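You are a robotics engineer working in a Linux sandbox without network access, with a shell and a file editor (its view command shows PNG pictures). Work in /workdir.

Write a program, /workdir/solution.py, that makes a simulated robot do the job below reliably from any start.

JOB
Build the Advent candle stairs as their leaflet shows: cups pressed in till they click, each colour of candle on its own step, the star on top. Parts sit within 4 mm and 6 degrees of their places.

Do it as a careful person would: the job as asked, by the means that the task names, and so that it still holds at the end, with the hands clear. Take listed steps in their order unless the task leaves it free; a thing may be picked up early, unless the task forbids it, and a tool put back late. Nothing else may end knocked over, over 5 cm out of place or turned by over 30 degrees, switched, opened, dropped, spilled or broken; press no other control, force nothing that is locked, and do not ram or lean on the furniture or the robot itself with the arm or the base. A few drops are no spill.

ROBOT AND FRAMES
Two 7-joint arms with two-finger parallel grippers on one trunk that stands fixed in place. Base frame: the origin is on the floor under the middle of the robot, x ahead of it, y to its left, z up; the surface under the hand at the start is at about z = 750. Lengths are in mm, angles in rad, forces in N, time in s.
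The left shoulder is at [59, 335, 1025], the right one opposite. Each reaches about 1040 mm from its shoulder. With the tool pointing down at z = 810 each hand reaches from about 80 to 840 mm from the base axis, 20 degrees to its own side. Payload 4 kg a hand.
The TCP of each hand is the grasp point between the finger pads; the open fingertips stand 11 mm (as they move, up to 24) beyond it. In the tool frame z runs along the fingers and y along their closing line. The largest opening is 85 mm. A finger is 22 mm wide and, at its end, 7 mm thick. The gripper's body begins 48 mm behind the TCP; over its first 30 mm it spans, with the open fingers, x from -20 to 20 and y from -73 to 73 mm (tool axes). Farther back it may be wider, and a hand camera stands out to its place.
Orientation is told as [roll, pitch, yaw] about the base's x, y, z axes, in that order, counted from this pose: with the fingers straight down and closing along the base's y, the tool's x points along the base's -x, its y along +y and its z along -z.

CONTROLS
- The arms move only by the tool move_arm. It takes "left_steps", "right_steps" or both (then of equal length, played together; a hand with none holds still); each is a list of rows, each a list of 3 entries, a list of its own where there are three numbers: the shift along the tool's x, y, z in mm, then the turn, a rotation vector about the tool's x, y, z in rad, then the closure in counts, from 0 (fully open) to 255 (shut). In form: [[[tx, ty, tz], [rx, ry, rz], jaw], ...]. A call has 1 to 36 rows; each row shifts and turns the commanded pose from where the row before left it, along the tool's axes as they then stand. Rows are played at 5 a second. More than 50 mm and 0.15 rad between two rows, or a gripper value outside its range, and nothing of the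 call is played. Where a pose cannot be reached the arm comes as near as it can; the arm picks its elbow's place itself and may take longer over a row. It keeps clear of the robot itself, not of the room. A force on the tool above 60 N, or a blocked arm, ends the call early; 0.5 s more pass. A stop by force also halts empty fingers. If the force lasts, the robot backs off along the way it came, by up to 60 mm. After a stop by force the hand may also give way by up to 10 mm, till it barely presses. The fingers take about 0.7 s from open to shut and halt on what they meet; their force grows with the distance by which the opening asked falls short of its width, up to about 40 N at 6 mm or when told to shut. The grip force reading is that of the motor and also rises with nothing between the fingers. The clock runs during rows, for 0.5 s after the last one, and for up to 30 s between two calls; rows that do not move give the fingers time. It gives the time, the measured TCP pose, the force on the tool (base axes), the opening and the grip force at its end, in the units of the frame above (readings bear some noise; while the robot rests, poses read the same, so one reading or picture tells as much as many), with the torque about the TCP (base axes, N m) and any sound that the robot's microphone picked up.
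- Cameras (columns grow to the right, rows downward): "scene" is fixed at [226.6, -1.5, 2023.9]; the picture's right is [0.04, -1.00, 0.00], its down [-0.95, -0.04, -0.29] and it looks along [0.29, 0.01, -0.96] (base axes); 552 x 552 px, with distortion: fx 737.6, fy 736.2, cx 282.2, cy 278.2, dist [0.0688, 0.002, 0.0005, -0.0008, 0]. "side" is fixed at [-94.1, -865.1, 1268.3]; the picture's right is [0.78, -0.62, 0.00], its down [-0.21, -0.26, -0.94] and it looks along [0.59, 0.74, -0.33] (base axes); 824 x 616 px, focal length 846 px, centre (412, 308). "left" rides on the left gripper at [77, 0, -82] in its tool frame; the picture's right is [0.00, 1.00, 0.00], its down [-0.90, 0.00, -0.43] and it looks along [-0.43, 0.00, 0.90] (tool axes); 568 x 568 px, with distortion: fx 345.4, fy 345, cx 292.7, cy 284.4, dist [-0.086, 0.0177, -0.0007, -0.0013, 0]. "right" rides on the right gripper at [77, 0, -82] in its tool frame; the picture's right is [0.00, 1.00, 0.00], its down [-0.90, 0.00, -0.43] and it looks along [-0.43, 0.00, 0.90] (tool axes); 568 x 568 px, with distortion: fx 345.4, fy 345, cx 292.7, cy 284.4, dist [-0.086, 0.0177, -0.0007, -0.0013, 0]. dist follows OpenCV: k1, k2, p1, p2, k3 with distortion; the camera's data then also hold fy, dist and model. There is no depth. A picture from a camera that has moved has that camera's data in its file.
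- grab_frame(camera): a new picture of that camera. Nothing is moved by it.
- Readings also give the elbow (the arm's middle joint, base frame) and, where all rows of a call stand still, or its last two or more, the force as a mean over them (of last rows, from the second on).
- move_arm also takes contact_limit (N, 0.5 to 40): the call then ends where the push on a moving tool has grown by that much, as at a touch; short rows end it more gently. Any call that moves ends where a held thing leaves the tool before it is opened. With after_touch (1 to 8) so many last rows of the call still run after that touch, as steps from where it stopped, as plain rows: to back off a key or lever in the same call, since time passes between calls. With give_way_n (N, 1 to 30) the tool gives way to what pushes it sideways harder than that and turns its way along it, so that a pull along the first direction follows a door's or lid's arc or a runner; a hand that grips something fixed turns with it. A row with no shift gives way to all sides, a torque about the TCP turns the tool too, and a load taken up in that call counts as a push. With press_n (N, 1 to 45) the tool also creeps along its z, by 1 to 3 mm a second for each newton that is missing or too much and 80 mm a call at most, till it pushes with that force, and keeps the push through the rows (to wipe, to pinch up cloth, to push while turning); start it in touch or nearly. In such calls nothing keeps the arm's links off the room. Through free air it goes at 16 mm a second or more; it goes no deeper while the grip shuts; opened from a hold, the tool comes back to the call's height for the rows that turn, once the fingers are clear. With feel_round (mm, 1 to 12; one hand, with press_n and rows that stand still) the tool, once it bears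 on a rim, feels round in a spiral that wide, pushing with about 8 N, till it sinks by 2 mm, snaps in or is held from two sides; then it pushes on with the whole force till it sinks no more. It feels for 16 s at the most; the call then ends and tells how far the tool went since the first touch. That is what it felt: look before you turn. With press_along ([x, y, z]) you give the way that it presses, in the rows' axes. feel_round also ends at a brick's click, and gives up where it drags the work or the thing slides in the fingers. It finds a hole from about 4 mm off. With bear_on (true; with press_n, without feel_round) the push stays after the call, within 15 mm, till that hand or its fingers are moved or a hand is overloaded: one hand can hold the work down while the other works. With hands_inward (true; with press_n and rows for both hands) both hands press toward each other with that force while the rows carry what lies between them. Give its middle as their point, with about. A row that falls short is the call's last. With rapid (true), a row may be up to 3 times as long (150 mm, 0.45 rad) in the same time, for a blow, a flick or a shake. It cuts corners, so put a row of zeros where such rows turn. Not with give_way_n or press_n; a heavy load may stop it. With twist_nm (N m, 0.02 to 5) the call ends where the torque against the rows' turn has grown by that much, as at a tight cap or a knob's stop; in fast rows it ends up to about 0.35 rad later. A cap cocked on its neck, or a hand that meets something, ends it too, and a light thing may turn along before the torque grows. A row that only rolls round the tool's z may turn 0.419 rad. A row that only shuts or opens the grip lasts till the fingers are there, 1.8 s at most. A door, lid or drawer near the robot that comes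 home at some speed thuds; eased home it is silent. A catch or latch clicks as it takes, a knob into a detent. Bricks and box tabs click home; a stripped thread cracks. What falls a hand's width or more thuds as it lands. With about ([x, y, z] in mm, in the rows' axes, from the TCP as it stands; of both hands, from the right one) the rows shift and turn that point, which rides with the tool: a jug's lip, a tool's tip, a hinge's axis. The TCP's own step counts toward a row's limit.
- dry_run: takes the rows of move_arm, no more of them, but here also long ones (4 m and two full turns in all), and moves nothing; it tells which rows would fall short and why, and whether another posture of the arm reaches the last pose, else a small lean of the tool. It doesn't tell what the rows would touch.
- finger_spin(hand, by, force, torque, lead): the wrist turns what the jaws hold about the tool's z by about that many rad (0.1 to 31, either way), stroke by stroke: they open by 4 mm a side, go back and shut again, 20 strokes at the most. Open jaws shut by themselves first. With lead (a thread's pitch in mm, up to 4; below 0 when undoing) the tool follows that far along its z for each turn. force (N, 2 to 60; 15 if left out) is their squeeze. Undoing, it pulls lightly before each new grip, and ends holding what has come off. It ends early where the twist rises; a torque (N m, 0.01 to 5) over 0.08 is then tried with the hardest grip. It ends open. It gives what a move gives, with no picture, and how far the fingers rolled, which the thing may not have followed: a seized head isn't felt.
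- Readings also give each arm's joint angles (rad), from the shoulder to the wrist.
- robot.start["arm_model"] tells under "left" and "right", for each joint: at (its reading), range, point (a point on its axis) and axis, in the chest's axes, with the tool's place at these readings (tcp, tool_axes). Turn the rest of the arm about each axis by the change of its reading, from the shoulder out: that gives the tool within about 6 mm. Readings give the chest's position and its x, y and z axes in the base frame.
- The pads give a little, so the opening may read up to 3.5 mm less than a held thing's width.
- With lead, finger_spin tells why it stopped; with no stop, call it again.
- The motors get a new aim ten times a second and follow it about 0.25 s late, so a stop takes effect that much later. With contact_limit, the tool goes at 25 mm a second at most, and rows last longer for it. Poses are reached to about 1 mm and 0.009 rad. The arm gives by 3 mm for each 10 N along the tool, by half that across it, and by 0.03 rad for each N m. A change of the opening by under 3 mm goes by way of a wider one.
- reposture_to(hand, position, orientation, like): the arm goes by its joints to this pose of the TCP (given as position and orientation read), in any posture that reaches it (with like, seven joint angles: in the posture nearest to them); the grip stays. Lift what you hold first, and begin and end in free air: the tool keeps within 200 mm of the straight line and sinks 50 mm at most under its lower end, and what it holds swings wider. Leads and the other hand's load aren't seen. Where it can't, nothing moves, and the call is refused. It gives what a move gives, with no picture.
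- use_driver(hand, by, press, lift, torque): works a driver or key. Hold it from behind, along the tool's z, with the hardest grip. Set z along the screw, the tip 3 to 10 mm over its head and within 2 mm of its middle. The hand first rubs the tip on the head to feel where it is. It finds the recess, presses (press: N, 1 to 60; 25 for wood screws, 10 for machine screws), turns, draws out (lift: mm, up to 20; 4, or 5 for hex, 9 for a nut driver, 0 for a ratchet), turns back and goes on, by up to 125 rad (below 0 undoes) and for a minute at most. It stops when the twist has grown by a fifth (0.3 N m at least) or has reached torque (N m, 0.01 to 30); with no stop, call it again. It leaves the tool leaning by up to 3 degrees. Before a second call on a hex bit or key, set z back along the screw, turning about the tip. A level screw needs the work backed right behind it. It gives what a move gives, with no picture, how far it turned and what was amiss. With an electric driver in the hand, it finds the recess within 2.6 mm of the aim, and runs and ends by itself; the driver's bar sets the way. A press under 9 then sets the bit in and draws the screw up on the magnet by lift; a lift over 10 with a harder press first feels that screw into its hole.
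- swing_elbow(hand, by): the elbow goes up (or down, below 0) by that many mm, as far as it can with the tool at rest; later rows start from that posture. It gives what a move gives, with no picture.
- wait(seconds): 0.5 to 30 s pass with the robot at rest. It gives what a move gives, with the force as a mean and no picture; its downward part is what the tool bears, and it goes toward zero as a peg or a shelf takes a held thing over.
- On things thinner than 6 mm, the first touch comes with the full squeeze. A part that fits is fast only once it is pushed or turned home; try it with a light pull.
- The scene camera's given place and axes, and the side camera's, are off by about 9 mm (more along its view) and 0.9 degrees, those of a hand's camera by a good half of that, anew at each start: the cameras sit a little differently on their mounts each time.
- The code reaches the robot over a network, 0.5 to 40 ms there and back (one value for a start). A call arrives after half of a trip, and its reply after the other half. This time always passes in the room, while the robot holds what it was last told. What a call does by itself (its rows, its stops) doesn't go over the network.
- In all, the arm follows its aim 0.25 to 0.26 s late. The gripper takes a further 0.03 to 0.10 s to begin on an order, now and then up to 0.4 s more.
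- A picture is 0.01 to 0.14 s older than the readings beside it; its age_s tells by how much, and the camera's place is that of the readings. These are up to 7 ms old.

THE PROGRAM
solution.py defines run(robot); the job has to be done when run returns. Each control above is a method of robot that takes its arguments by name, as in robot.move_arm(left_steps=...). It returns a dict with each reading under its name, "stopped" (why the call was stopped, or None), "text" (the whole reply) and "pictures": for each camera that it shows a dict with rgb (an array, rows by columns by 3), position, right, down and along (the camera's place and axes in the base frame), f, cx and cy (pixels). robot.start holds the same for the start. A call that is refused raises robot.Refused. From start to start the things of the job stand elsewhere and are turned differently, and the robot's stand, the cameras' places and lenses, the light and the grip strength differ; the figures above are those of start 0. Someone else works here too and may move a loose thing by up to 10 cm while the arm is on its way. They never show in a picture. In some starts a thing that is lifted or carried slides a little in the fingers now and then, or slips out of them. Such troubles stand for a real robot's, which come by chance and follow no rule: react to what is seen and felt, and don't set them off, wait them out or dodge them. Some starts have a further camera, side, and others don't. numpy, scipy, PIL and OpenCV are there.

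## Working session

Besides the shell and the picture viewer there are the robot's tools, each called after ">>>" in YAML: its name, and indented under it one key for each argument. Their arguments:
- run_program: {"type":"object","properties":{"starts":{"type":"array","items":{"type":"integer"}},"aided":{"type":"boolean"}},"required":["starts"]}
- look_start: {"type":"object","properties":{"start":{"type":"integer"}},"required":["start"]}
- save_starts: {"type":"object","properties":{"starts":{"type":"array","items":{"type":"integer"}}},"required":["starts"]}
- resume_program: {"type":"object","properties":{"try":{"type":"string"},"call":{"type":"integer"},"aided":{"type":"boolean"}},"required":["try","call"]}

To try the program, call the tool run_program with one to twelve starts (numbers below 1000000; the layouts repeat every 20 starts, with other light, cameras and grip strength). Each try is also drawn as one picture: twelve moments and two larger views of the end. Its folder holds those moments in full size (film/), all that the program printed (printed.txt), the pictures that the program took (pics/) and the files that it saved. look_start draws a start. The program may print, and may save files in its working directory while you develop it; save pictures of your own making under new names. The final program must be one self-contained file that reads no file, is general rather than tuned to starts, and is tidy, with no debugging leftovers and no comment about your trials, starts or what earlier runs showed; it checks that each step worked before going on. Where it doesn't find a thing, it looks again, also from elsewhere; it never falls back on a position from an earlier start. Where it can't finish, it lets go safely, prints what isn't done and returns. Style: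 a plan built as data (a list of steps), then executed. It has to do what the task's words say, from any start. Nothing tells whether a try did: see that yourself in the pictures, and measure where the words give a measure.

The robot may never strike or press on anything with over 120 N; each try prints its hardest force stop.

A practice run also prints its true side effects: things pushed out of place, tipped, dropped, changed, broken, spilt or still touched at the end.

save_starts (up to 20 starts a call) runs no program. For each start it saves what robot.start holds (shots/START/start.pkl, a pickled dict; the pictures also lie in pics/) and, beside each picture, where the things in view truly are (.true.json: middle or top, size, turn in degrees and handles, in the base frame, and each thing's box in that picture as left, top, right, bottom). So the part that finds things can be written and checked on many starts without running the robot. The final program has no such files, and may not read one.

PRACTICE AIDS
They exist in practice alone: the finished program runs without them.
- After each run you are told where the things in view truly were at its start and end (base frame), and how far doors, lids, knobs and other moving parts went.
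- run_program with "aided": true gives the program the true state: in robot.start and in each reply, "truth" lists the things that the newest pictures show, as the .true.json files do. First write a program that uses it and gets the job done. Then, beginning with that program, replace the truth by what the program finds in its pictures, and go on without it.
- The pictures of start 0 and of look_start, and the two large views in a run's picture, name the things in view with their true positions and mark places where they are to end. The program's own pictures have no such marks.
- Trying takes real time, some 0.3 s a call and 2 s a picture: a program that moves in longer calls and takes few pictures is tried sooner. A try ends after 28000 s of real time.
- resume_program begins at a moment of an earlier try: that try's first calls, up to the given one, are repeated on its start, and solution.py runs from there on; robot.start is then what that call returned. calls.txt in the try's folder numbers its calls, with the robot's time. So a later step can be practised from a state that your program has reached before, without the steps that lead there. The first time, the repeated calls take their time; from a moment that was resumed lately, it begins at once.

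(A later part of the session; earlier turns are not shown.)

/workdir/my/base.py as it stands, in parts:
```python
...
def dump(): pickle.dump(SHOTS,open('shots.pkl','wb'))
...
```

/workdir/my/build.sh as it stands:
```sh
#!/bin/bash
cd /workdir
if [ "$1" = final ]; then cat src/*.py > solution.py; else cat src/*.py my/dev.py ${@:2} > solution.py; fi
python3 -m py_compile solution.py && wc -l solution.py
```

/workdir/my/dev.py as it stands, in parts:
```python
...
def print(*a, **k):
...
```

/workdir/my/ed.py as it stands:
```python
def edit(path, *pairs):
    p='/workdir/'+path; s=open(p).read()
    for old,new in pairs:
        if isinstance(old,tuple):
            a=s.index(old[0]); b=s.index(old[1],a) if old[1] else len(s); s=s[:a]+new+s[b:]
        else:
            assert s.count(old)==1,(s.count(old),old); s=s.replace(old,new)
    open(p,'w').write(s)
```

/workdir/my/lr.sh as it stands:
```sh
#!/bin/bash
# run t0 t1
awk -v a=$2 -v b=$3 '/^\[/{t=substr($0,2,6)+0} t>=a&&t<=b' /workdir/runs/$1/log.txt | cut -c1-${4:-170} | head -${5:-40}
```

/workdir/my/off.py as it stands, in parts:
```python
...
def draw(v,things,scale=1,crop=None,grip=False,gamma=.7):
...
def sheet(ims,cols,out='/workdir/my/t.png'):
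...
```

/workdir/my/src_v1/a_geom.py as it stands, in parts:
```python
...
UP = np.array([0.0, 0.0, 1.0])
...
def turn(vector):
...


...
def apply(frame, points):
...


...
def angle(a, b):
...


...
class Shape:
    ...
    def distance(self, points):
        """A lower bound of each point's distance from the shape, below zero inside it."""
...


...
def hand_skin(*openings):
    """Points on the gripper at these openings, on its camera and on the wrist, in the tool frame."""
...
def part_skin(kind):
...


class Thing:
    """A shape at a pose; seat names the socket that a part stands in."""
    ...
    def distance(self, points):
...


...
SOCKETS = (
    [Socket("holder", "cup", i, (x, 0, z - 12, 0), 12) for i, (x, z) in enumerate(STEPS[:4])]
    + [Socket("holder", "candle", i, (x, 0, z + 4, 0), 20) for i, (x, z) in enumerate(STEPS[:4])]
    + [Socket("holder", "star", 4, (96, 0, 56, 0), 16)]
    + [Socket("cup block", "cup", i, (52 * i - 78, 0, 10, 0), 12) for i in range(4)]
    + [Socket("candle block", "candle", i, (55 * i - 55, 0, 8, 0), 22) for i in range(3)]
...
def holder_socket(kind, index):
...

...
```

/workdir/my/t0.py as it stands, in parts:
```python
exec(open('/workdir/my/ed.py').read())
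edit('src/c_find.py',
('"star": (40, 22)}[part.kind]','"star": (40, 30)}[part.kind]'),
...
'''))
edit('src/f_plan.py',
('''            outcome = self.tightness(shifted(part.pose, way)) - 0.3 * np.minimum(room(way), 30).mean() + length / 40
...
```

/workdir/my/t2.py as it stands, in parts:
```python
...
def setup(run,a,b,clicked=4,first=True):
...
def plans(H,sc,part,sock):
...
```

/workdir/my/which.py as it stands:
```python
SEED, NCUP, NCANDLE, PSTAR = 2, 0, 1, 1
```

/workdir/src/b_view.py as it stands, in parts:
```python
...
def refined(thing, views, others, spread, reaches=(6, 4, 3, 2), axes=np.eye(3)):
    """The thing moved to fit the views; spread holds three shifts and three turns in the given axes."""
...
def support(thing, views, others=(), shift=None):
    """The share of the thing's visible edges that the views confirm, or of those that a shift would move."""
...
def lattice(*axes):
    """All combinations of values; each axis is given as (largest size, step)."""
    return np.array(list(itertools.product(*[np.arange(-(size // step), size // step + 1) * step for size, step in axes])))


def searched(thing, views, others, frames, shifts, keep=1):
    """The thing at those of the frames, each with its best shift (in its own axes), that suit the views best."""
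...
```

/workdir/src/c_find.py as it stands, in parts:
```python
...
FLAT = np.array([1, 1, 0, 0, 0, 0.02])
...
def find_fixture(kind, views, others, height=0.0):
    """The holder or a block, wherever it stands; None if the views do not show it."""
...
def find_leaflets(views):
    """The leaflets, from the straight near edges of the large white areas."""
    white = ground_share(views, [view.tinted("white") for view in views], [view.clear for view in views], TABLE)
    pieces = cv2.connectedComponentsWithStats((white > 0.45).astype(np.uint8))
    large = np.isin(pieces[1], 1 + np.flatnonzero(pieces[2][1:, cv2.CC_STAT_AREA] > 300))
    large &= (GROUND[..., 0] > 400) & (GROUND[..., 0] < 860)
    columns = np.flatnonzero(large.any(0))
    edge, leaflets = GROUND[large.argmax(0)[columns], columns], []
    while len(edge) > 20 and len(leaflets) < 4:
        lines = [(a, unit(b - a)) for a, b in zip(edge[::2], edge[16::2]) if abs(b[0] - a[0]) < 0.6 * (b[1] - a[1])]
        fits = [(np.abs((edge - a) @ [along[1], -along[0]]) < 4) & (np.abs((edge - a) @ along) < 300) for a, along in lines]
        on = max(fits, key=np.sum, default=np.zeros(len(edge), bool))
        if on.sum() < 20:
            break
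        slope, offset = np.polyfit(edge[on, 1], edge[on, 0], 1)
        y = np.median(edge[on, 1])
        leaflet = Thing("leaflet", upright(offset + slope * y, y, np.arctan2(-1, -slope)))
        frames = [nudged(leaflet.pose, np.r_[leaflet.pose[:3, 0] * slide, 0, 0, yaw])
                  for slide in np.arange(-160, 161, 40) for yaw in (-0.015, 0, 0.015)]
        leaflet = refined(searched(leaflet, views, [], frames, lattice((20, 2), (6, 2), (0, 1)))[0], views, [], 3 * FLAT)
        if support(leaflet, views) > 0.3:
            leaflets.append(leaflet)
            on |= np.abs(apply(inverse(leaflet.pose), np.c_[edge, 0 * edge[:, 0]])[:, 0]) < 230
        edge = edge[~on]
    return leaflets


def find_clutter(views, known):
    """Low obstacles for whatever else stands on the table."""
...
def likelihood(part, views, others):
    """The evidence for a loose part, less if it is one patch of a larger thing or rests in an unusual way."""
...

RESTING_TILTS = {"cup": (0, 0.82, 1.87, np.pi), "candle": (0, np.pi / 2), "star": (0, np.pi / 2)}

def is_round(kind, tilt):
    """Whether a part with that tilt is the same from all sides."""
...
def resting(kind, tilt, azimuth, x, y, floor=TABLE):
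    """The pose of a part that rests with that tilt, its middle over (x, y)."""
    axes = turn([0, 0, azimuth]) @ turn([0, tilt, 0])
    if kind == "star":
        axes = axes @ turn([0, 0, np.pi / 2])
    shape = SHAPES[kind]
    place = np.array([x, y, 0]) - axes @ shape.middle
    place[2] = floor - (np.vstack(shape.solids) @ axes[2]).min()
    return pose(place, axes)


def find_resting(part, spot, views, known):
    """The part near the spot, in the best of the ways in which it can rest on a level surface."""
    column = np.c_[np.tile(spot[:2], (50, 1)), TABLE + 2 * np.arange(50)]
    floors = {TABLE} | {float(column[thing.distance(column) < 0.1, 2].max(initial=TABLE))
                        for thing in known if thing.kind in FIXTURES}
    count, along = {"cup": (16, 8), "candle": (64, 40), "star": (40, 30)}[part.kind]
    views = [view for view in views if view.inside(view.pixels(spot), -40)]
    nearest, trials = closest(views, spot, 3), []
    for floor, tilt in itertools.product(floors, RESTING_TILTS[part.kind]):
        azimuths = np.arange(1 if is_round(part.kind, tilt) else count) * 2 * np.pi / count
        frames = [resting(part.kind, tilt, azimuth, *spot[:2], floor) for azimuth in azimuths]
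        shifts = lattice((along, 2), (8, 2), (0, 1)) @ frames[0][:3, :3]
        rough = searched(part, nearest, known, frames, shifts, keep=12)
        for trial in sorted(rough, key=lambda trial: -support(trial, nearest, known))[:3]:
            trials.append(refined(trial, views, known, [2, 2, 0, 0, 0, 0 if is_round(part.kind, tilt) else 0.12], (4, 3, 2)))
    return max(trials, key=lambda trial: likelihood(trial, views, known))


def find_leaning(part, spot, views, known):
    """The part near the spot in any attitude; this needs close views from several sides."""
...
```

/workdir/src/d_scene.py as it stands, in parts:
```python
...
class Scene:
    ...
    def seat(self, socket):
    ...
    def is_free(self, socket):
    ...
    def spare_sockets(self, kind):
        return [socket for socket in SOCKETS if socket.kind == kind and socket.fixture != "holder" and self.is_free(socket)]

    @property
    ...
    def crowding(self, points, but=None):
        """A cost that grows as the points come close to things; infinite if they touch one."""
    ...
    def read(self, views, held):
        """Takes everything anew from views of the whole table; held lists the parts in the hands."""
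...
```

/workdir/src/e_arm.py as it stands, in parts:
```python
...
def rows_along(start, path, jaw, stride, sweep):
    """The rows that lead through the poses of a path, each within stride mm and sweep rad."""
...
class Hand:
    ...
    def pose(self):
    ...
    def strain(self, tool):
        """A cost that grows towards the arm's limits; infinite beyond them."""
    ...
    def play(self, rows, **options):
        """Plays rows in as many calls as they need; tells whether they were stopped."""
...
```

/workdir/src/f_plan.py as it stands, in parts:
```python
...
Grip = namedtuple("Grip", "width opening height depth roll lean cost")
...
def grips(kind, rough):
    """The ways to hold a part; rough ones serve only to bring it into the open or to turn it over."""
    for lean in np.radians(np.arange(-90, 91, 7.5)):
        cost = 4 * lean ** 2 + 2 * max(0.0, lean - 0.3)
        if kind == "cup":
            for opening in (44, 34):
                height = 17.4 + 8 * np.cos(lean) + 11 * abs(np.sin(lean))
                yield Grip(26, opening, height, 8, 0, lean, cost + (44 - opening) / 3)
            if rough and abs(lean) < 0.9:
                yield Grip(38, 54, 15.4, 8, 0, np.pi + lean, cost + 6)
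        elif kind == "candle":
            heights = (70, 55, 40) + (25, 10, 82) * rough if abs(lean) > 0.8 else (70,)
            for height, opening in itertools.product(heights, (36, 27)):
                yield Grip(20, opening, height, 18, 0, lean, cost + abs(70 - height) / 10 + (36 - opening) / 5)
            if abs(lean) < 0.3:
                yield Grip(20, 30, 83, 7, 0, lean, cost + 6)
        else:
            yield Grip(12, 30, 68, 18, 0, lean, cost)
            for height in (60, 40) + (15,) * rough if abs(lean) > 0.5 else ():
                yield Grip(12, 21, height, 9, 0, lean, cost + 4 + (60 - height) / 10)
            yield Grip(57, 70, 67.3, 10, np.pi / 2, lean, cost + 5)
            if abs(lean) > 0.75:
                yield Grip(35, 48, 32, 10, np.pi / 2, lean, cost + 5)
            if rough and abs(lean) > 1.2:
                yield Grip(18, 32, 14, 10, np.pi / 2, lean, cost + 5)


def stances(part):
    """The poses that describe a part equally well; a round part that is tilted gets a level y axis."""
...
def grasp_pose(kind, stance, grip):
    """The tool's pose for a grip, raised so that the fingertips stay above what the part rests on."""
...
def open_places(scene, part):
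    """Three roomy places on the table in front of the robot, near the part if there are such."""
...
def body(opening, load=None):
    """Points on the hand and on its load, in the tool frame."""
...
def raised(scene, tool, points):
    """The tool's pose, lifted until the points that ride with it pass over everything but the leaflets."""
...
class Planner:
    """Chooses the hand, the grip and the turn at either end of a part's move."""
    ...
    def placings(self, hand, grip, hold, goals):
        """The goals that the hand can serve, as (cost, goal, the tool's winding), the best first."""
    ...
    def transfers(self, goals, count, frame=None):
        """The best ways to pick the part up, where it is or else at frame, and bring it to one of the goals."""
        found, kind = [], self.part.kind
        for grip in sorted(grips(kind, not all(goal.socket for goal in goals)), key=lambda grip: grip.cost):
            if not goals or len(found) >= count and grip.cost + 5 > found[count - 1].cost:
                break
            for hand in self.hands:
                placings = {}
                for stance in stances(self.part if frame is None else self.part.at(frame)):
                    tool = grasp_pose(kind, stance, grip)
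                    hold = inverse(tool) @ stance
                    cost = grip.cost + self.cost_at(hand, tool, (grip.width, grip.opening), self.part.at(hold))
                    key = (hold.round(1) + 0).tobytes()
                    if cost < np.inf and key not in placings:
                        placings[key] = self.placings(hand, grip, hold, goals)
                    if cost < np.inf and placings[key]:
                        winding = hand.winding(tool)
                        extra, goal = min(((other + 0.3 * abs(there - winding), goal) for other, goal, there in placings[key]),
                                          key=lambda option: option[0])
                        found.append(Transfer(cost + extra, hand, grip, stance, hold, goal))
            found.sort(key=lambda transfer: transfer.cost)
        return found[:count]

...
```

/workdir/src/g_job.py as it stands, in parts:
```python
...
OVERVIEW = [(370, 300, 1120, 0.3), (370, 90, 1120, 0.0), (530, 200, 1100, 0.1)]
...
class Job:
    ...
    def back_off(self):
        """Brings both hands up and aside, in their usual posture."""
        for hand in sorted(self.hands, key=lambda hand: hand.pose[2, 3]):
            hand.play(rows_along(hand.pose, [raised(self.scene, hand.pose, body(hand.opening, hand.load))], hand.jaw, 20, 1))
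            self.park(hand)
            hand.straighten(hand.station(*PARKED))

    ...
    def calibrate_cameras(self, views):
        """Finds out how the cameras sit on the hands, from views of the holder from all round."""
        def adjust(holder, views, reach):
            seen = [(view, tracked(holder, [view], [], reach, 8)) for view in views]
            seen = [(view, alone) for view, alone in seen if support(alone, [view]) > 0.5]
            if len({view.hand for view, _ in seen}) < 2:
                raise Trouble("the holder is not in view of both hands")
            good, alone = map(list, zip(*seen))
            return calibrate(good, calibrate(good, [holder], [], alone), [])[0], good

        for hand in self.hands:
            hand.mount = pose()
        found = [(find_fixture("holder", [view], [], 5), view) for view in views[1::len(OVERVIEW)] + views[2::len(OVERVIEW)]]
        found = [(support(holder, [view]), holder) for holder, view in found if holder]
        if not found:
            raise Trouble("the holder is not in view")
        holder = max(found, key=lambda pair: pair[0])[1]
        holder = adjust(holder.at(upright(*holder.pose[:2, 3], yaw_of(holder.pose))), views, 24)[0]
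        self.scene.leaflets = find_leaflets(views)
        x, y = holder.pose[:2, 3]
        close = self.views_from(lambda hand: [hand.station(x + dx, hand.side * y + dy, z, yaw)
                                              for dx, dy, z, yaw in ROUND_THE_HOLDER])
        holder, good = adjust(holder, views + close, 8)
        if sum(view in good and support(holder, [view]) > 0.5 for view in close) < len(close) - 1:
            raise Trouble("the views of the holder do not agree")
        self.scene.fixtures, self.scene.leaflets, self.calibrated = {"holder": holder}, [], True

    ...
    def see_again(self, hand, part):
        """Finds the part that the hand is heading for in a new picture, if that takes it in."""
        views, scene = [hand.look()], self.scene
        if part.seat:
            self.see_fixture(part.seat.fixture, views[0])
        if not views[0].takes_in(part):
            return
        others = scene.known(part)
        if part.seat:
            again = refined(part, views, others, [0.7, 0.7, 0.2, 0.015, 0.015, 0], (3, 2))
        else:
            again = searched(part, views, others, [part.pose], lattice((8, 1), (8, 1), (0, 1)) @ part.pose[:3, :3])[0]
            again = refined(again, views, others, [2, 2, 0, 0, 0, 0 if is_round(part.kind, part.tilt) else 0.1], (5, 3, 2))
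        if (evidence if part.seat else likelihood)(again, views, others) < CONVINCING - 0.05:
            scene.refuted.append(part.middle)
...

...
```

```bash
cd /workdir; my/lr.sh 015_start74 761 3000 220 200 | grep -E "PLAN|PRINT|EXAM|SHOVE|shove|READ|exam" | cut -c1-230 | head -50
```

```text
[ 761.4] READ 14 views to #92 cpu 17.1 leaflets 3 {'holder': ([544.0, 39.0], 0.73), 'star block': ([480.0, -214.0], 0.66), 'candle block': ([464.0, 246.0], 0.76), 'cup block': ([410.0, 20.0], 0.75)}
[ 838.1] PLAN none for star at [ 493.11 -429.26  770.7 ] cpu 14.6
[ 894.2] PLAN shoved cpu 7.3
[ 933.5] READ 6 views to #106 cpu 10.3 leaflets 3 {'holder': ([544.0, 39.0], 0.71), 'star block': ([479.0, -214.0], 0.63), 'candle block': ([464.0, 246.0], 0.77), 'cup block': ([410.0, 20.0], 0.81)}
[ 973.9] READ 14 views to #114 cpu 16.4 leaflets 3 {'holder': ([544.0, 39.0], 0.71), 'star block': ([479.0, -214.0], 0.63), 'candle block': ([464.0, 246.0], 0.78), 'cup block': ([410.0, 20.0], 0.8)}
[1008.6] PLAN none for star at [ 508.8  -364.87  770.31] cpu 14.1
[1055.9] PLAN shoved cpu 7.5
[1094.3] READ 6 views to #124 cpu 11.7 leaflets 3 {'holder': ([544.0, 39.0], 0.71), 'star block': ([480.0, -214.0], 0.72), 'candle block': ([464.0, 246.0], 0.75), 'cup block': ([410.0, 20.0], 0.8)}
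[1136.7] READ 14 views to #132 cpu 16.8 leaflets 3 {'holder': ([544.0, 39.0], 0.74), 'star block': ([480.0, -214.0], 0.67), 'candle block': ([464.0, 246.0], 0.77), 'cup block': ([410.0, 20.0], 0.8)}
[1282.1] PLAN none for star at [ 510.13 -371.84  770.61] cpu 14.1
[1327.9] PLAN shoved cpu 7.8
[1363.0] READ 6 views to #150 cpu 12.1 leaflets 3 {'holder': ([544.0, 39.0], 0.72), 'star block': ([480.0, -214.0], 0.68), 'candle block': ([464.0, 246.0], 0.74), 'cup block': ([410.0, 20.0], 0.71)}
[1406.1] READ 14 views to #158 cpu 18.2 leaflets 3 {'holder': ([544.0, 39.0], 0.73), 'star block': ([480.0, -214.0], 0.63), 'candle block': ([464.0, 246.0], 0.75), 'cup block': ([410.0, 20.0], 0.74)}
[1443.0] PLAN none for star at [ 509.48 -371.67  770.73] cpu 14.2
[1443.0] PRINT star on step 5: there is no way to take hold of the star
[1505.5] READ 6 views to #168 cpu 10.9 leaflets 3 {'holder': ([544.0, 39.0], 0.7), 'star block': ([480.0, -214.0], 0.63), 'candle block': ([464.0, 246.0], 0.8), 'cup block': ([410.0, 21.0], 0.8)}
[1546.7] READ 14 views to #176 cpu 18.0 leaflets 3 {'holder': ([544.0, 39.0], 0.71), 'star block': ([480.0, -214.0], 0.62), 'candle block': ([464.0, 246.0], 0.78), 'cup block': ([410.0, 20.0], 0.79)}
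[1583.1] PLAN none for star at [ 509.53 -371.71  770.58] cpu 14.2
[1583.1] PRINT star on step 5: there is no way to take hold of the star
[1643.7] READ 6 views to #186 cpu 11.9 leaflets 3 {'holder': ([544.0, 39.0], 0.68), 'star block': ([479.0, -214.0], 0.72), 'candle block': ([464.0, 246.0], 0.74), 'cup block': ([410.0, 20.0], 0.74)}
[1686.4] READ 14 views to #194 cpu 17.7 leaflets 3 {'holder': ([544.0, 39.0], 0.7), 'star block': ([480.0, -213.0], 0.67), 'candle block': ([464.0, 246.0], 0.76), 'cup block': ([410.0, 20.0], 0.75)}
[1722.5] PLAN none for star at [ 509.56 -371.77  770.49] cpu 14.5
[1722.5] PRINT star on step 5: there is no way to take hold of the star
[1783.5] READ 6 views to #204 cpu 12.6 leaflets 3 {'holder': ([544.0, 39.0], 0.73), 'star block': ([480.0, -214.0], 0.68), 'candle block': ([464.0, 246.0], 0.76), 'cup block': ([410.0, 21.0], 0.72)}
[1827.0] READ 14 views to #212 cpu 17.6 leaflets 3 {'holder': ([544.0, 39.0], 0.74), 'star block': ([480.0, -214.0], 0.65), 'candle block': ([464.0, 246.0], 0.77), 'cup block': ([410.0, 20.0], 0.74)}
[1864.7] PLAN none for star at [ 509.61 -371.71  770.56] cpu 14.8
[1864.7] PRINT star on step 5: there is no way to take hold of the star
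    finished = all(job.carry_out(step) for step in PLAN)
    finished = all(job.carry_out(step) for step in PLAN)
```

```bash
cd /workdir; cat > my/t9.py <<'E'
exec(open('/workdir/my/t2.py').read())
H,V,sc=setup('015_start74',79,92)
print([(p.kind,p.colour,p.seat and p.seat.index) for p in sc.parts])
T=[t for v in V[93:97] for t in v.truth if 'star' in t['name'] and 'block' not in t['name']][:1]; print(T)
close=V[93:96]
known=sc.known()
spot=np.array([493,-429,770.])
part=find_leaning(Thing('star',pose()),spot,close,known); print(part.pose,likelihood(part,close,known),np.degrees(part.tilt))
sc.parts.append(part); sc.clutter=find_clutter(V[79:93],sc.known())
surf=apply(part.pose,part_skin('star'))
print('floor',surf[:,2].min(),'top',surf[:,2].max())
for c in sc.clutter:
    d=c.distance(surf).min()
    if d<80: print('clutter',c.middle,c.shape.radius.round(),d.round(1))
for k in sc.known(part):
    d=k.distance(surf).min()
    if d<80: print(k.kind,d)
pickle.dump((sc,part),open('my/sc74.pkl','wb'))
import collections
P=Planner(sc,H,part); res=collections.Counter()
for g in grips('star',True):
    for st in stances(part):
        tool=grasp_pose('star',st,g)
        if angle(tool[:3,2],-UP)<0.5:
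            pts=apply(tool,hand_skin(g.width,g.opening))
            print(g.width,g.height,round(np.degrees(g.lean)),round(np.degrees(angle(tool[:3,2],-UP))),'crowd',round(sc.crowding(pts,part),1),'low',pts[:,2].min().round(1),[round(h.strain(tool),1) for h in H])
sheet([draw(v,[part]+[c for c in sc.clutter],1) for v in close],3)
E
python3 my/t9.py 2>&1 | tail -60
```

```text
clutter [ 444. -442.  780.] 38.0 16.9
clutter [ 546. -386.  780.] 48.0 21.7
clutter [ 544. -534.  780.] 58.0 17.7
clutter [ 586. -534.  780.] 58.0 47.1
12 68 -90 17 crowd inf low 757.0 [inf, np.float64(1.6)]
12 60 -90 17 crowd inf low 763.4 [inf, np.float64(1.7)]
12 40 -90 17 crowd 16.3 low 757.6 [inf, np.float64(1.7)]
12 15 -90 17 crowd inf low 750.8 [inf, np.float64(1.7)]
12 68 -82 9 crowd inf low 757.9 [inf, np.float64(1.5)]
12 60 -82 9 crowd inf low 764.5 [inf, np.float64(1.6)]
12 40 -82 9 crowd inf low 758.8 [inf, np.float64(1.6)]
12 15 -82 9 crowd 6.8 low 751.6 [inf, np.float64(1.7)]
12 68 -75 2 crowd inf low 759.1 [inf, np.float64(1.5)]
12 60 -75 2 crowd inf low 765.8 [inf, np.float64(1.5)]
12 40 -75 2 crowd inf low 760.1 [inf, np.float64(1.5)]
12 15 -75 2 crowd inf low 752.9 [inf, np.float64(1.6)]
12 68 -68 6 crowd inf low 758.4 [inf, np.float64(1.4)]
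12 60 -68 6 crowd inf low 765.1 [inf, np.float64(1.4)]
12 40 -68 6 crowd inf low 759.3 [inf, np.float64(1.4)]
12 15 -68 6 crowd inf low 752.2 [inf, np.float64(1.5)]
12 68 -60 13 crowd inf low 757.4 [inf, np.float64(1.3)]
12 60 -60 13 crowd inf low 763.8 [inf, np.float64(1.4)]
12 40 -60 13 crowd inf low 758.1 [inf, np.float64(1.4)]
12 15 -60 13 crowd inf low 751.0 [inf, np.float64(1.4)]
12 68 -53 21 crowd inf low 756.7 [inf, np.float64(1.3)]
12 60 -53 21 crowd inf low 762.8 [inf, np.float64(1.3)]
12 40 -53 21 crowd inf low 757.1 [inf, np.float64(1.3)]
12 15 -53 21 crowd inf low 750.8 [inf, np.float64(1.3)]
12 68 -45 28 crowd inf low 756.4 [np.float64(4.3), np.float64(1.4)]
12 60 -45 28 crowd inf low 762.0 [np.float64(4.5), np.float64(1.3)]
12 40 -45 28 crowd inf low 756.3 [inf, np.float64(1.3)]
12 15 -45 28 crowd inf low 750.8 [inf, np.float64(1.3)]
12 68 45 28 crowd inf low 756.4 [inf, np.float64(1.3)]
12 60 45 28 crowd inf low 762.0 [inf, np.float64(1.3)]
12 40 45 28 crowd inf low 756.3 [inf, np.float64(1.3)]
12 15 45 28 crowd inf low 750.8 [inf, np.float64(1.3)]
12 68 53 21 crowd inf low 756.7 [inf, np.float64(1.3)]
12 60 53 21 crowd inf low 762.8 [inf, np.float64(1.3)]
12 40 53 21 crowd inf low 757.1 [inf, np.float64(1.3)]
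12 15 53 21 crowd inf low 750.8 [inf, np.float64(1.3)]
12 68 60 13 crowd inf low 757.4 [inf, np.float64(1.3)]
12 60 60 13 crowd inf low 763.8 [inf, np.float64(1.4)]
12 40 60 13 crowd inf low 758.1 [inf, np.float64(1.4)]
12 15 60 13 crowd inf low 751.0 [inf, np.float64(1.4)]
12 68 68 6 crowd inf low 758.4 [inf, np.float64(1.4)]
12 60 68 6 crowd inf low 765.1 [inf, np.float64(1.4)]
12 40 68 6 crowd inf low 759.3 [inf, np.float64(1.4)]
12 15 68 6 crowd inf low 752.2 [inf, np.float64(1.5)]
12 68 75 2 crowd inf low 759.1 [inf, np.float64(1.5)]
12 60 75 2 crowd inf low 765.8 [inf, np.float64(1.5)]
12 40 75 2 crowd inf low 760.1 [inf, np.float64(1.5)]
12 15 75 2 crowd inf low 752.9 [inf, np.float64(1.6)]
12 68 82 9 crowd inf low 757.9 [inf, np.float64(1.5)]
12 60 82 9 crowd inf low 764.5 [inf, np.float64(1.6)]
12 40 82 9 crowd inf low 758.8 [inf, np.float64(1.6)]
12 15 82 9 crowd 6.8 low 751.6 [inf, np.float64(1.7)]
12 68 90 17 crowd inf low 757.0 [inf, np.float64(1.6)]
12 60 90 17 crowd inf low 763.4 [inf, np.float64(1.7)]
12 40 90 17 crowd 14.4 low 757.6 [inf, np.float64(1.7)]
12 15 90 17 crowd 3.6 low 750.8 [inf, np.float64(1.7)]
```

```bash
cd /workdir; python3 my/t9.py 2>&1 | head -14
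```

```text
[('cup', None, 0), ('cup', None, 1), ('cup', None, 2), ('cup', None, 3), ('candle', 'red', 0), ('candle', 'yellow', 1), ('candle', 'green', 2), ('candle', 'blue', 3)]
[{'name': 'wooden star', 'centre': [493.0, -429.0, 771.0], 'size': [57.0, 12.0, 88.0], 'yaw': -68.0, 'tilt': 73, 'foot_top_z': [731.0, 811.0]}]
[[   0.11    0.93   -0.36  509.26]
 [  -0.26    0.38    0.89 -468.  ]
 [   0.96   -0.      0.29  757.98]
 [   0.      0.      0.      1.  ]] 0.5785660244661914 73.37025431457194
floor 749.346373071266 top 804.5743626654446
clutter [ 426. -542.  780.] 43.0 77.4
clutter [ 444. -442.  780.] 38.0 16.9
clutter [ 546. -386.  780.] 48.0 21.7
clutter [ 544. -534.  780.] 58.0 17.7
clutter [ 586. -534.  780.] 58.0 47.1
12 68 -90 17 crowd inf low 757.0 [inf, np.float64(1.6)]
12 60 -90 17 crowd inf low 763.4 [inf, np.float64(1.7)]
```

View /workdir/my/t.png

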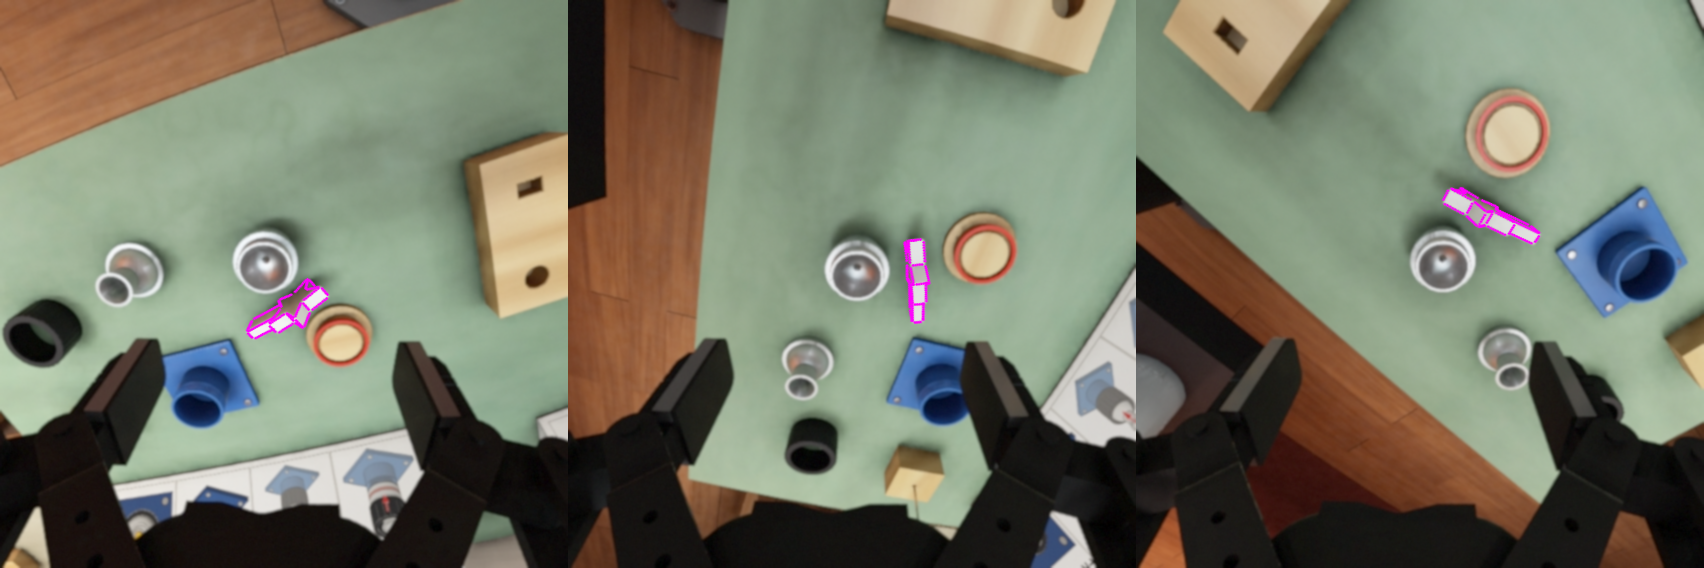

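```bash
cd /workdir; cp -r src my/src_v2; cat > my/e1.py <<'E'
exec(open('/workdir/my/ed.py').read())
edit('src/c_find.py',
('''RESTING_TILTS = {"cup": (0, 0.82, 1.87, np.pi), "candle": (0, np.pi / 2), "star": (0, np.pi / 2)}''',
'''ON_EDGE = 1.289
RESTING_TILTS = {"cup": (0, 0.82, 1.87, np.pi), "candle": (0, np.pi / 2), "star": (0, np.pi / 2, ON_EDGE)}'''),
('''    if kind == "star":
        axes = axes @ turn([0, 0, np.pi / 2])''','''    if kind == "star" and tilt != ON_EDGE:
        axes = axes @ turn([0, 0, np.pi / 2])'''))
edit('src/f_plan.py',
('''            if rough and abs(lean) > 1.2:
                yield Grip(18, 32, 14, 10, np.pi / 2, lean, cost + 5)''',
'''            if rough and abs(lean) > 1.2:
                yield Grip(18, 32, 14, 10, np.pi / 2, lean, cost + 5)
                yield Grip(12, 21, 63, -8, 0, lean, cost + 8)'''))
E
python3 my/e1.py; cat > my/t10.py <<'E'
exec(open('/workdir/my/t2.py').read())
for a,b,spot in ((79,92,(493,-429,770)),(145,158,(509,-372,770))):
    H,V,sc=setup('015_start74',a,b)
    star=[p for p in sc.parts if p.kind=='star']
    print('found in survey',[(p.middle,np.degrees(p.tilt)) for p in star])
    if not star:
        close=V[b+1:b+4]; known=sc.known()
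        part=find_resting(Thing('star',pose()),np.array(spot,float),close,known); print('resting',part.middle,np.degrees(part.tilt),likelihood(part,close,known))
        sc.parts.append(part); sc.clutter=find_clutter(V[a:b+1],sc.known())
    else: part=star[0]
    plans(H,sc,part,holder_socket('star',4))
pl=list(open_places(sc,part))[0]
for az in np.arange(8)*np.pi/4:
    part.pose=resting('star',ON_EDGE,az,*pl); print('open',pl,az.round(2)); plans(H,sc,part,holder_socket('star',4))
E
python3 my/t10.py
```

```text
found in survey [(array([ 493.61, -429.17,  770.94]), np.float64(73.85425979239629))]
   right 40.3 12 21 63 lean 75 (array([ 504., -108.,  750.]), np.float64(0.0))
   right 47.5 12 21 63 lean 82 (array([ 504., -108.,  750.]), np.float64(0.0))
   cpu 4
found in survey []
resting [ 509.47 -371.7   770.94] 73.85425979239629 0.5074438125257459
   cpu 33
open [ 444. -348.] 0.0
   right 17.4 12 30 68 lean 53 ('star block', 'star', 0)
   right 18.0 12 30 68 lean 60 ('star block', 'star', 0)
   cpu 1
open [ 444. -348.] 0.79
   right 14.5 12 30 68 lean 45 ('star block', 'star', 0)
   right 15.5 12 30 68 lean 53 ('star block', 'star', 0)
   cpu 1
open [ 444. -348.] 1.57
   left 15.2 12 30 68 lean -45 ('holder', 'star', 4)
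   left 15.3 12 30 68 lean -22 ('holder', 'star', 4)
   cpu 1
open [ 444. -348.] 2.36
   left 12.7 12 30 68 lean -22 ('holder', 'star', 4)
   left 13.5 12 30 68 lean -15 ('holder', 'star', 4)
   cpu 1
open [ 444. -348.] 3.14
   left 15.5 12 30 68 lean -15 ('holder', 'star', 4)
   left 16.0 12 30 68 lean -22 ('holder', 'star', 4)
   cpu 1
open [ 444. -348.] 3.93
   right 35.6 12 21 60 lean 38 ('holder', 'star', 4)
   cpu 0
open [ 444. -348.] 4.71
   right 13.2 12 30 68 lean -45 ('star block', 'star', 0)
   right 13.6 12 30 68 lean -38 ('star block', 'star', 0)
   cpu 1
open [ 444. -348.] 5.5
   right 17.7 12 30 68 lean -60 ('star block', 'star', 0)
   right 17.9 12 30 68 lean -53 ('star block', 'star', 0)
   cpu 1
```

```bash
cd /workdir; my/build.sh final; awk 'length>120{print FILENAME": "FNR": "length}' src/*.py; python3 - <<'E'
import ast,re,collections
s=open('/workdir/solution.py').read(); t=ast.parse(s)
names=[n.name for n in ast.walk(t) if isinstance(n,(ast.FunctionDef,ast.ClassDef))]+[x.id for n in t.body if isinstance(n,ast.Assign) for y in n.targets for x in ast.walk(y) if isinstance(x,ast.Name)]
names+=[a.asname or a.name for n in t.body if isinstance(n,(ast.Import,ast.ImportFrom)) for a in n.names]
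names+=[n.attr for n in ast.walk(t) if isinstance(n,ast.Attribute) and isinstance(n.ctx,ast.Store)]
for n in set(names):
    if len(re.findall(r'\b'+n+r'\b',s))<2: print('unused',n)
for f in ast.walk(t):
    if isinstance(f,ast.FunctionDef):
        st={n.id for n in ast.walk(f) if isinstance(n,ast.Name) and isinstance(n.ctx,ast.Store)}|{a.arg for a in f.args.args}
        ld={n.id for n in ast.walk(f) if isinstance(n,ast.Name) and isinstance(n.ctx,ast.Load)}
        if st-ld-{'_'}: print(f.name,st-ld-{'_'})
E
cat my/dev.py | head -70
```

```text
1898 solution.py
src/b_view.py: 246: 123
src/c_find.py: 103: 124
src/c_find.py: 112: 121
src/c_find.py: 234: 125
src/d_scene.py: 39: 124
src/f_plan.py: 165: 127
src/g_job.py: 78: 125
src/g_job.py: 110: 125
src/g_job.py: 176: 123
unused run
follow {'self'}


# ======== development hooks (not part of the final program)
import pickle as _pk, time as _tm, traceback as _tb, sys as _sys
np.set_printoptions(precision=2, suppress=True, linewidth=200)
_LOG = open("log.txt", "w"); _SHOTS = []; _J = {}
def _log(*a):
    print(f"[{_J['job'].hands[0].readings['t']:6.1f}]", *a, file=_LOG, flush=True)
def _wrap(cls, name, before=None, after=None):
    f = getattr(cls, name)
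    def g(self, *a, **k):
        if before: before(self, *a, **k)
        t = _tm.process_time()
        r = f(self, *a, **k)
        if after: after(self, r, _tm.process_time() - t, *a, **k)
        return r
    setattr(cls, name, g)
_NAME = {"cup": "candle cup", "candle": "advent candle", "star": "wooden star", "holder": "stepped holder"}
def _truth(thing):
    T = [t for t in _J.get("truth") or [] if t["name"] == _NAME.get(thing.kind, thing.kind)]
    if not T: return ""
    t = min(T, key=lambda t: np.linalg.norm(np.array(t["centre"]) - thing.middle))
    return f"err {thing.middle - t['centre']} tilt {np.degrees(thing.tilt):.1f}/{t['tilt']}"
class _Robot:
    def __init__(s, r): s.r = r; s.start = r.start; s.Refused = r.Refused
    def __getattr__(s, n):
        def call(**k):
            r = getattr(s.r, n)(**k)
            if r.get("truth"): _J["truth"] = r["truth"]
            extra = [l[:150] for l in r["text"].split("\n") if not l.startswith(("left_", "right_", "chest", "t:", "left joint", "right joint")) and "as much as was asked" not in l]
            if n == "grab_frame":
                rd = _J["job"].hands[0].readings
                f = _sys._getframe(2); tag = f.f_code.co_name
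                if tag == "g": tag = _sys._getframe(3).f_code.co_name
                _SHOTS.append((tag, k["camera"], r, {a: b for a, b in rd.items() if a not in ("pictures", "truth", "text", "arm_model")}))
            elif n == "dry_run":
                if "every row is in reach" not in r["text"]: _log("  dry:", r["text"][:230].replace("\n", " | "))
            elif extra: _log("  ", n, extra)
            return r
        return call
def _feel(h, r, dt, goal, force, stride):
    _log(f"   feel {force} stop={r} left {goal[:3,3]-h.pose[:3,3]} F{h.readings[h.name+'_wrist_force']} w{h.opening}", f"bottom {h.held[0].pose[:3,3]}" if h.load else "")
_wrap(Hand, "feel", after=_feel)
_wrap(Hand, "settle", after=lambda h, r, dt, goal, point=(0,0,0): _log("   settle", apply(goal, point) - apply(h.pose, point)))
_wrap(Hand, "work_fingers", after=lambda h, r, dt, o: _log("   fingers", o, h.opening, h.readings[h.name + "_finger_force"]))
def _lastview(j, hand):
    return [_J["view"]]
_wrap(Hand, "look", after=lambda h, r, dt: _J.__setitem__("view", r))
def _again0(j, hand, part): _J["p0"] = part.pose.copy()
_wrap(Job, "see_again", _again0, lambda j, r, dt, hand, part: _log(f"  again #{len(_SHOTS)-1} {part.kind} d{(part.pose-_J['p0'])[:3,3]} ev {evidence(part,[_J['view']],j.scene.known(part)):.2f}", _truth(part), f"cpu {dt:.1f}"))
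def _load0(j, hand, s, a=True): _J["l0"] = hand.load.pose.copy(); _J["f0"] = s and j.scene.seat(s)
def _load1(j, r, dt, hand, s, a=True):
    f = s and j.scene.fixtures[s.fixture]
    _log(f"  load #{len(_SHOTS)-1} d{(hand.load.pose-_J['l0'])[:3,3]} r{np.degrees(turn_vector(hand.load.pose[:3,:3]@_J['l0'][:3,:3].T))} sup {support(hand.held[0],[_J['view']]):.2f}", _truth(hand.held[0]),
         f"| seat d{(j.scene.seat(s)-_J['f0'])[:3,3]} sup {support(f,[_J['view']],j.scene.known(f)+hand.held):.2f}" if s else "", f"cpu {dt:.1f}")
_wrap(Job, "see_load", _load0, _load1)
_wrap(Job, "measure_load", lambda j,h: _load0(j,h,None), lambda j,r,dt,h: _log(f"MEASURE #{len(_SHOTS)-1} d{(h.load.pose-_J['l0'])[:3,3]} r{np.degrees(turn_vector(h.load.pose[:3,:3]@_J['l0'][:3,:3].T))} sup {support(h.held[0],[_J['view']],[Thing('g',h.pose,shape=gripper_in_view(round(h.opening,1)))]):.2f}", _truth(h.held[0]), f"cpu {dt:.1f}"))
def _plan1(j, r, dt, parts, socket):
    p, t = r
    if not t: return _log(f"PLAN none for {p.colour or p.kind} at {p.middle} cpu {dt:.1f}")
    a = t.stance @ inverse(t.hold); b = t.goal.pose @ inverse(t.hold)
    _log(f"PLAN {p.colour or p.kind} at {p.middle} tilt {np.degrees(p.tilt):.0f} -> {t.goal.socket[:3] if t.goal.socket else t.goal.pose[:3,3]} {t.hand.name} cost {t.cost:.1f} w{t.grip.width}/{t.grip.opening} h{t.grip.height:.0f} lean {np.degrees(t.grip.lean):.0f} yaw {lean_and_yaw(a)[1]:.2f}->{lean_and_yaw(b)[1]:.2f} cpu {dt:.1f}")
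_wrap(Job, "plan_transfer", after=_plan1)
_wrap(Job, "plan_placing", after=lambda j, g, dt, *a: _log("PLACING", g.socket[:3] if g.socket else g.pose[:3, 3], f"cpu {dt:.1f}"))
def _read1(s, r, dt, views, held):
    _log(f"READ {len(views)} views to #{len(_SHOTS)-1} cpu {dt:.1f} leaflets {len(s.leaflets)}", {k: (f.pose[:2, 3].round().tolist(), round(float(support(f, views, s.known(f))), 2)) for k, f in s.fixtures.items()})
    _log("    ", "; ".join(f"{p.colour or p.kind} {p.seat[:3:2] if p.seat else p.middle.round()} t{np.degrees(p.tilt):.0f} {(evidence if p.seat else likelihood)(p, views, s.known(p)):.2f}" for p in s.parts))
_wrap(Scene, "read", after=_read1)
_wrap(Job, "calibrate_cameras", after=lambda j, r, dt, v: _log("CAL", [h.mount[:3, 3] for h in j.hands], f"cpu {dt:.1f}"))
_wrap(Job, "shove", after=lambda j, r, dt, p: _log(f"PLAN shoved cpu {dt:.1f}"))
```

```bash
cd /workdir; cat > my/e2.py <<'E'
exec(open('/workdir/my/ed.py').read())
edit('src/b_view.py',
('''    return np.array(list(itertools.product(*[np.arange(-(size // step), size // step + 1) * step for size, step in axes])))''',
'''    values = [np.arange(-(size // step), size // step + 1) * step for size, step in axes]
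    return np.array(list(itertools.product(*values)))'''))
edit('src/c_find.py',
('''        fits = [(np.abs((edge - a) @ [along[1], -along[0]]) < 4) & (np.abs((edge - a) @ along) < 300) for a, along in lines]''',
'''        fits = [(np.abs((edge - a) @ [along[1], -along[0]]) < 4) & (np.abs((edge - a) @ along) < 300)
                for a, along in lines]'''),
('''        leaflet = refined(searched(leaflet, views, [], frames, lattice((20, 2), (6, 2), (0, 1)))[0], views, [], 3 * FLAT)''',
'''        leaflet = searched(leaflet, views, [], frames, lattice((20, 2), (6, 2), (0, 1)))[0]
        leaflet = refined(leaflet, views, [], 3 * FLAT)'''),
('''        for trial in sorted(rough, key=lambda trial: -support(trial, nearest, known))[:3]:
            trials.append(refined(trial, views, known, [2, 2, 0, 0, 0, 0 if is_round(part.kind, tilt) else 0.12], (4, 3, 2)))''',
'''        spread = [2, 2, 0, 0, 0, 0 if is_round(part.kind, tilt) else 0.12]
        for trial in sorted(rough, key=lambda trial: -support(trial, nearest, known))[:3]:
            trials.append(refined(trial, views, known, spread, (4, 3, 2)))'''))
edit('src/d_scene.py',
('''        return [socket for socket in SOCKETS if socket.kind == kind and socket.fixture != "holder" and self.is_free(socket)]''',
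'''        return [socket for socket in SOCKETS
                if socket.kind == kind and socket.fixture != "holder" and self.is_free(socket)]'''))
edit('src/f_plan.py',
('''                        extra, goal = min(((other + 0.3 * abs(there - winding), goal) for other, goal, there in placings[key]),
                                          key=lambda option: option[0])''',
'''                        options = [(other + 0.3 * abs(there - winding), goal) for other, goal, there in placings[key]]
                        extra, goal = min(options, key=lambda option: option[0])'''))
edit('src/g_job.py',
('''            hand.play(rows_along(hand.pose, [raised(self.scene, hand.pose, body(hand.opening, hand.load))], hand.jaw, 20, 1))''',
'''            above = raised(self.scene, hand.pose, body(hand.opening, hand.load))
            hand.play(rows_along(hand.pose, [above], hand.jaw, 20, 1))'''),
('''        found = [(find_fixture("holder", [view], [], 5), view) for view in views[1::len(OVERVIEW)] + views[2::len(OVERVIEW)]]''',
'''        central = views[1::len(OVERVIEW)] + views[2::len(OVERVIEW)]
        found = [(find_fixture("holder", [view], [], 5), view) for view in central]'''),
('''            again = refined(again, views, others, [2, 2, 0, 0, 0, 0 if is_round(part.kind, part.tilt) else 0.1], (5, 3, 2))''',
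'''            spread = [2, 2, 0, 0, 0, 0 if is_round(part.kind, part.tilt) else 0.1]
            again = refined(again, views, others, spread, (5, 3, 2))'''))
E
python3 my/e2.py; awk 'length>120{print FILENAME": "FNR": "length}' src/*.py; echo "SEED, NCUP, NCANDLE, PSTAR = 3, 2, 0, 0" > my/which.py; my/build.sh dev my/drop.py my/which.py
```

```text
2018 solution.py
```

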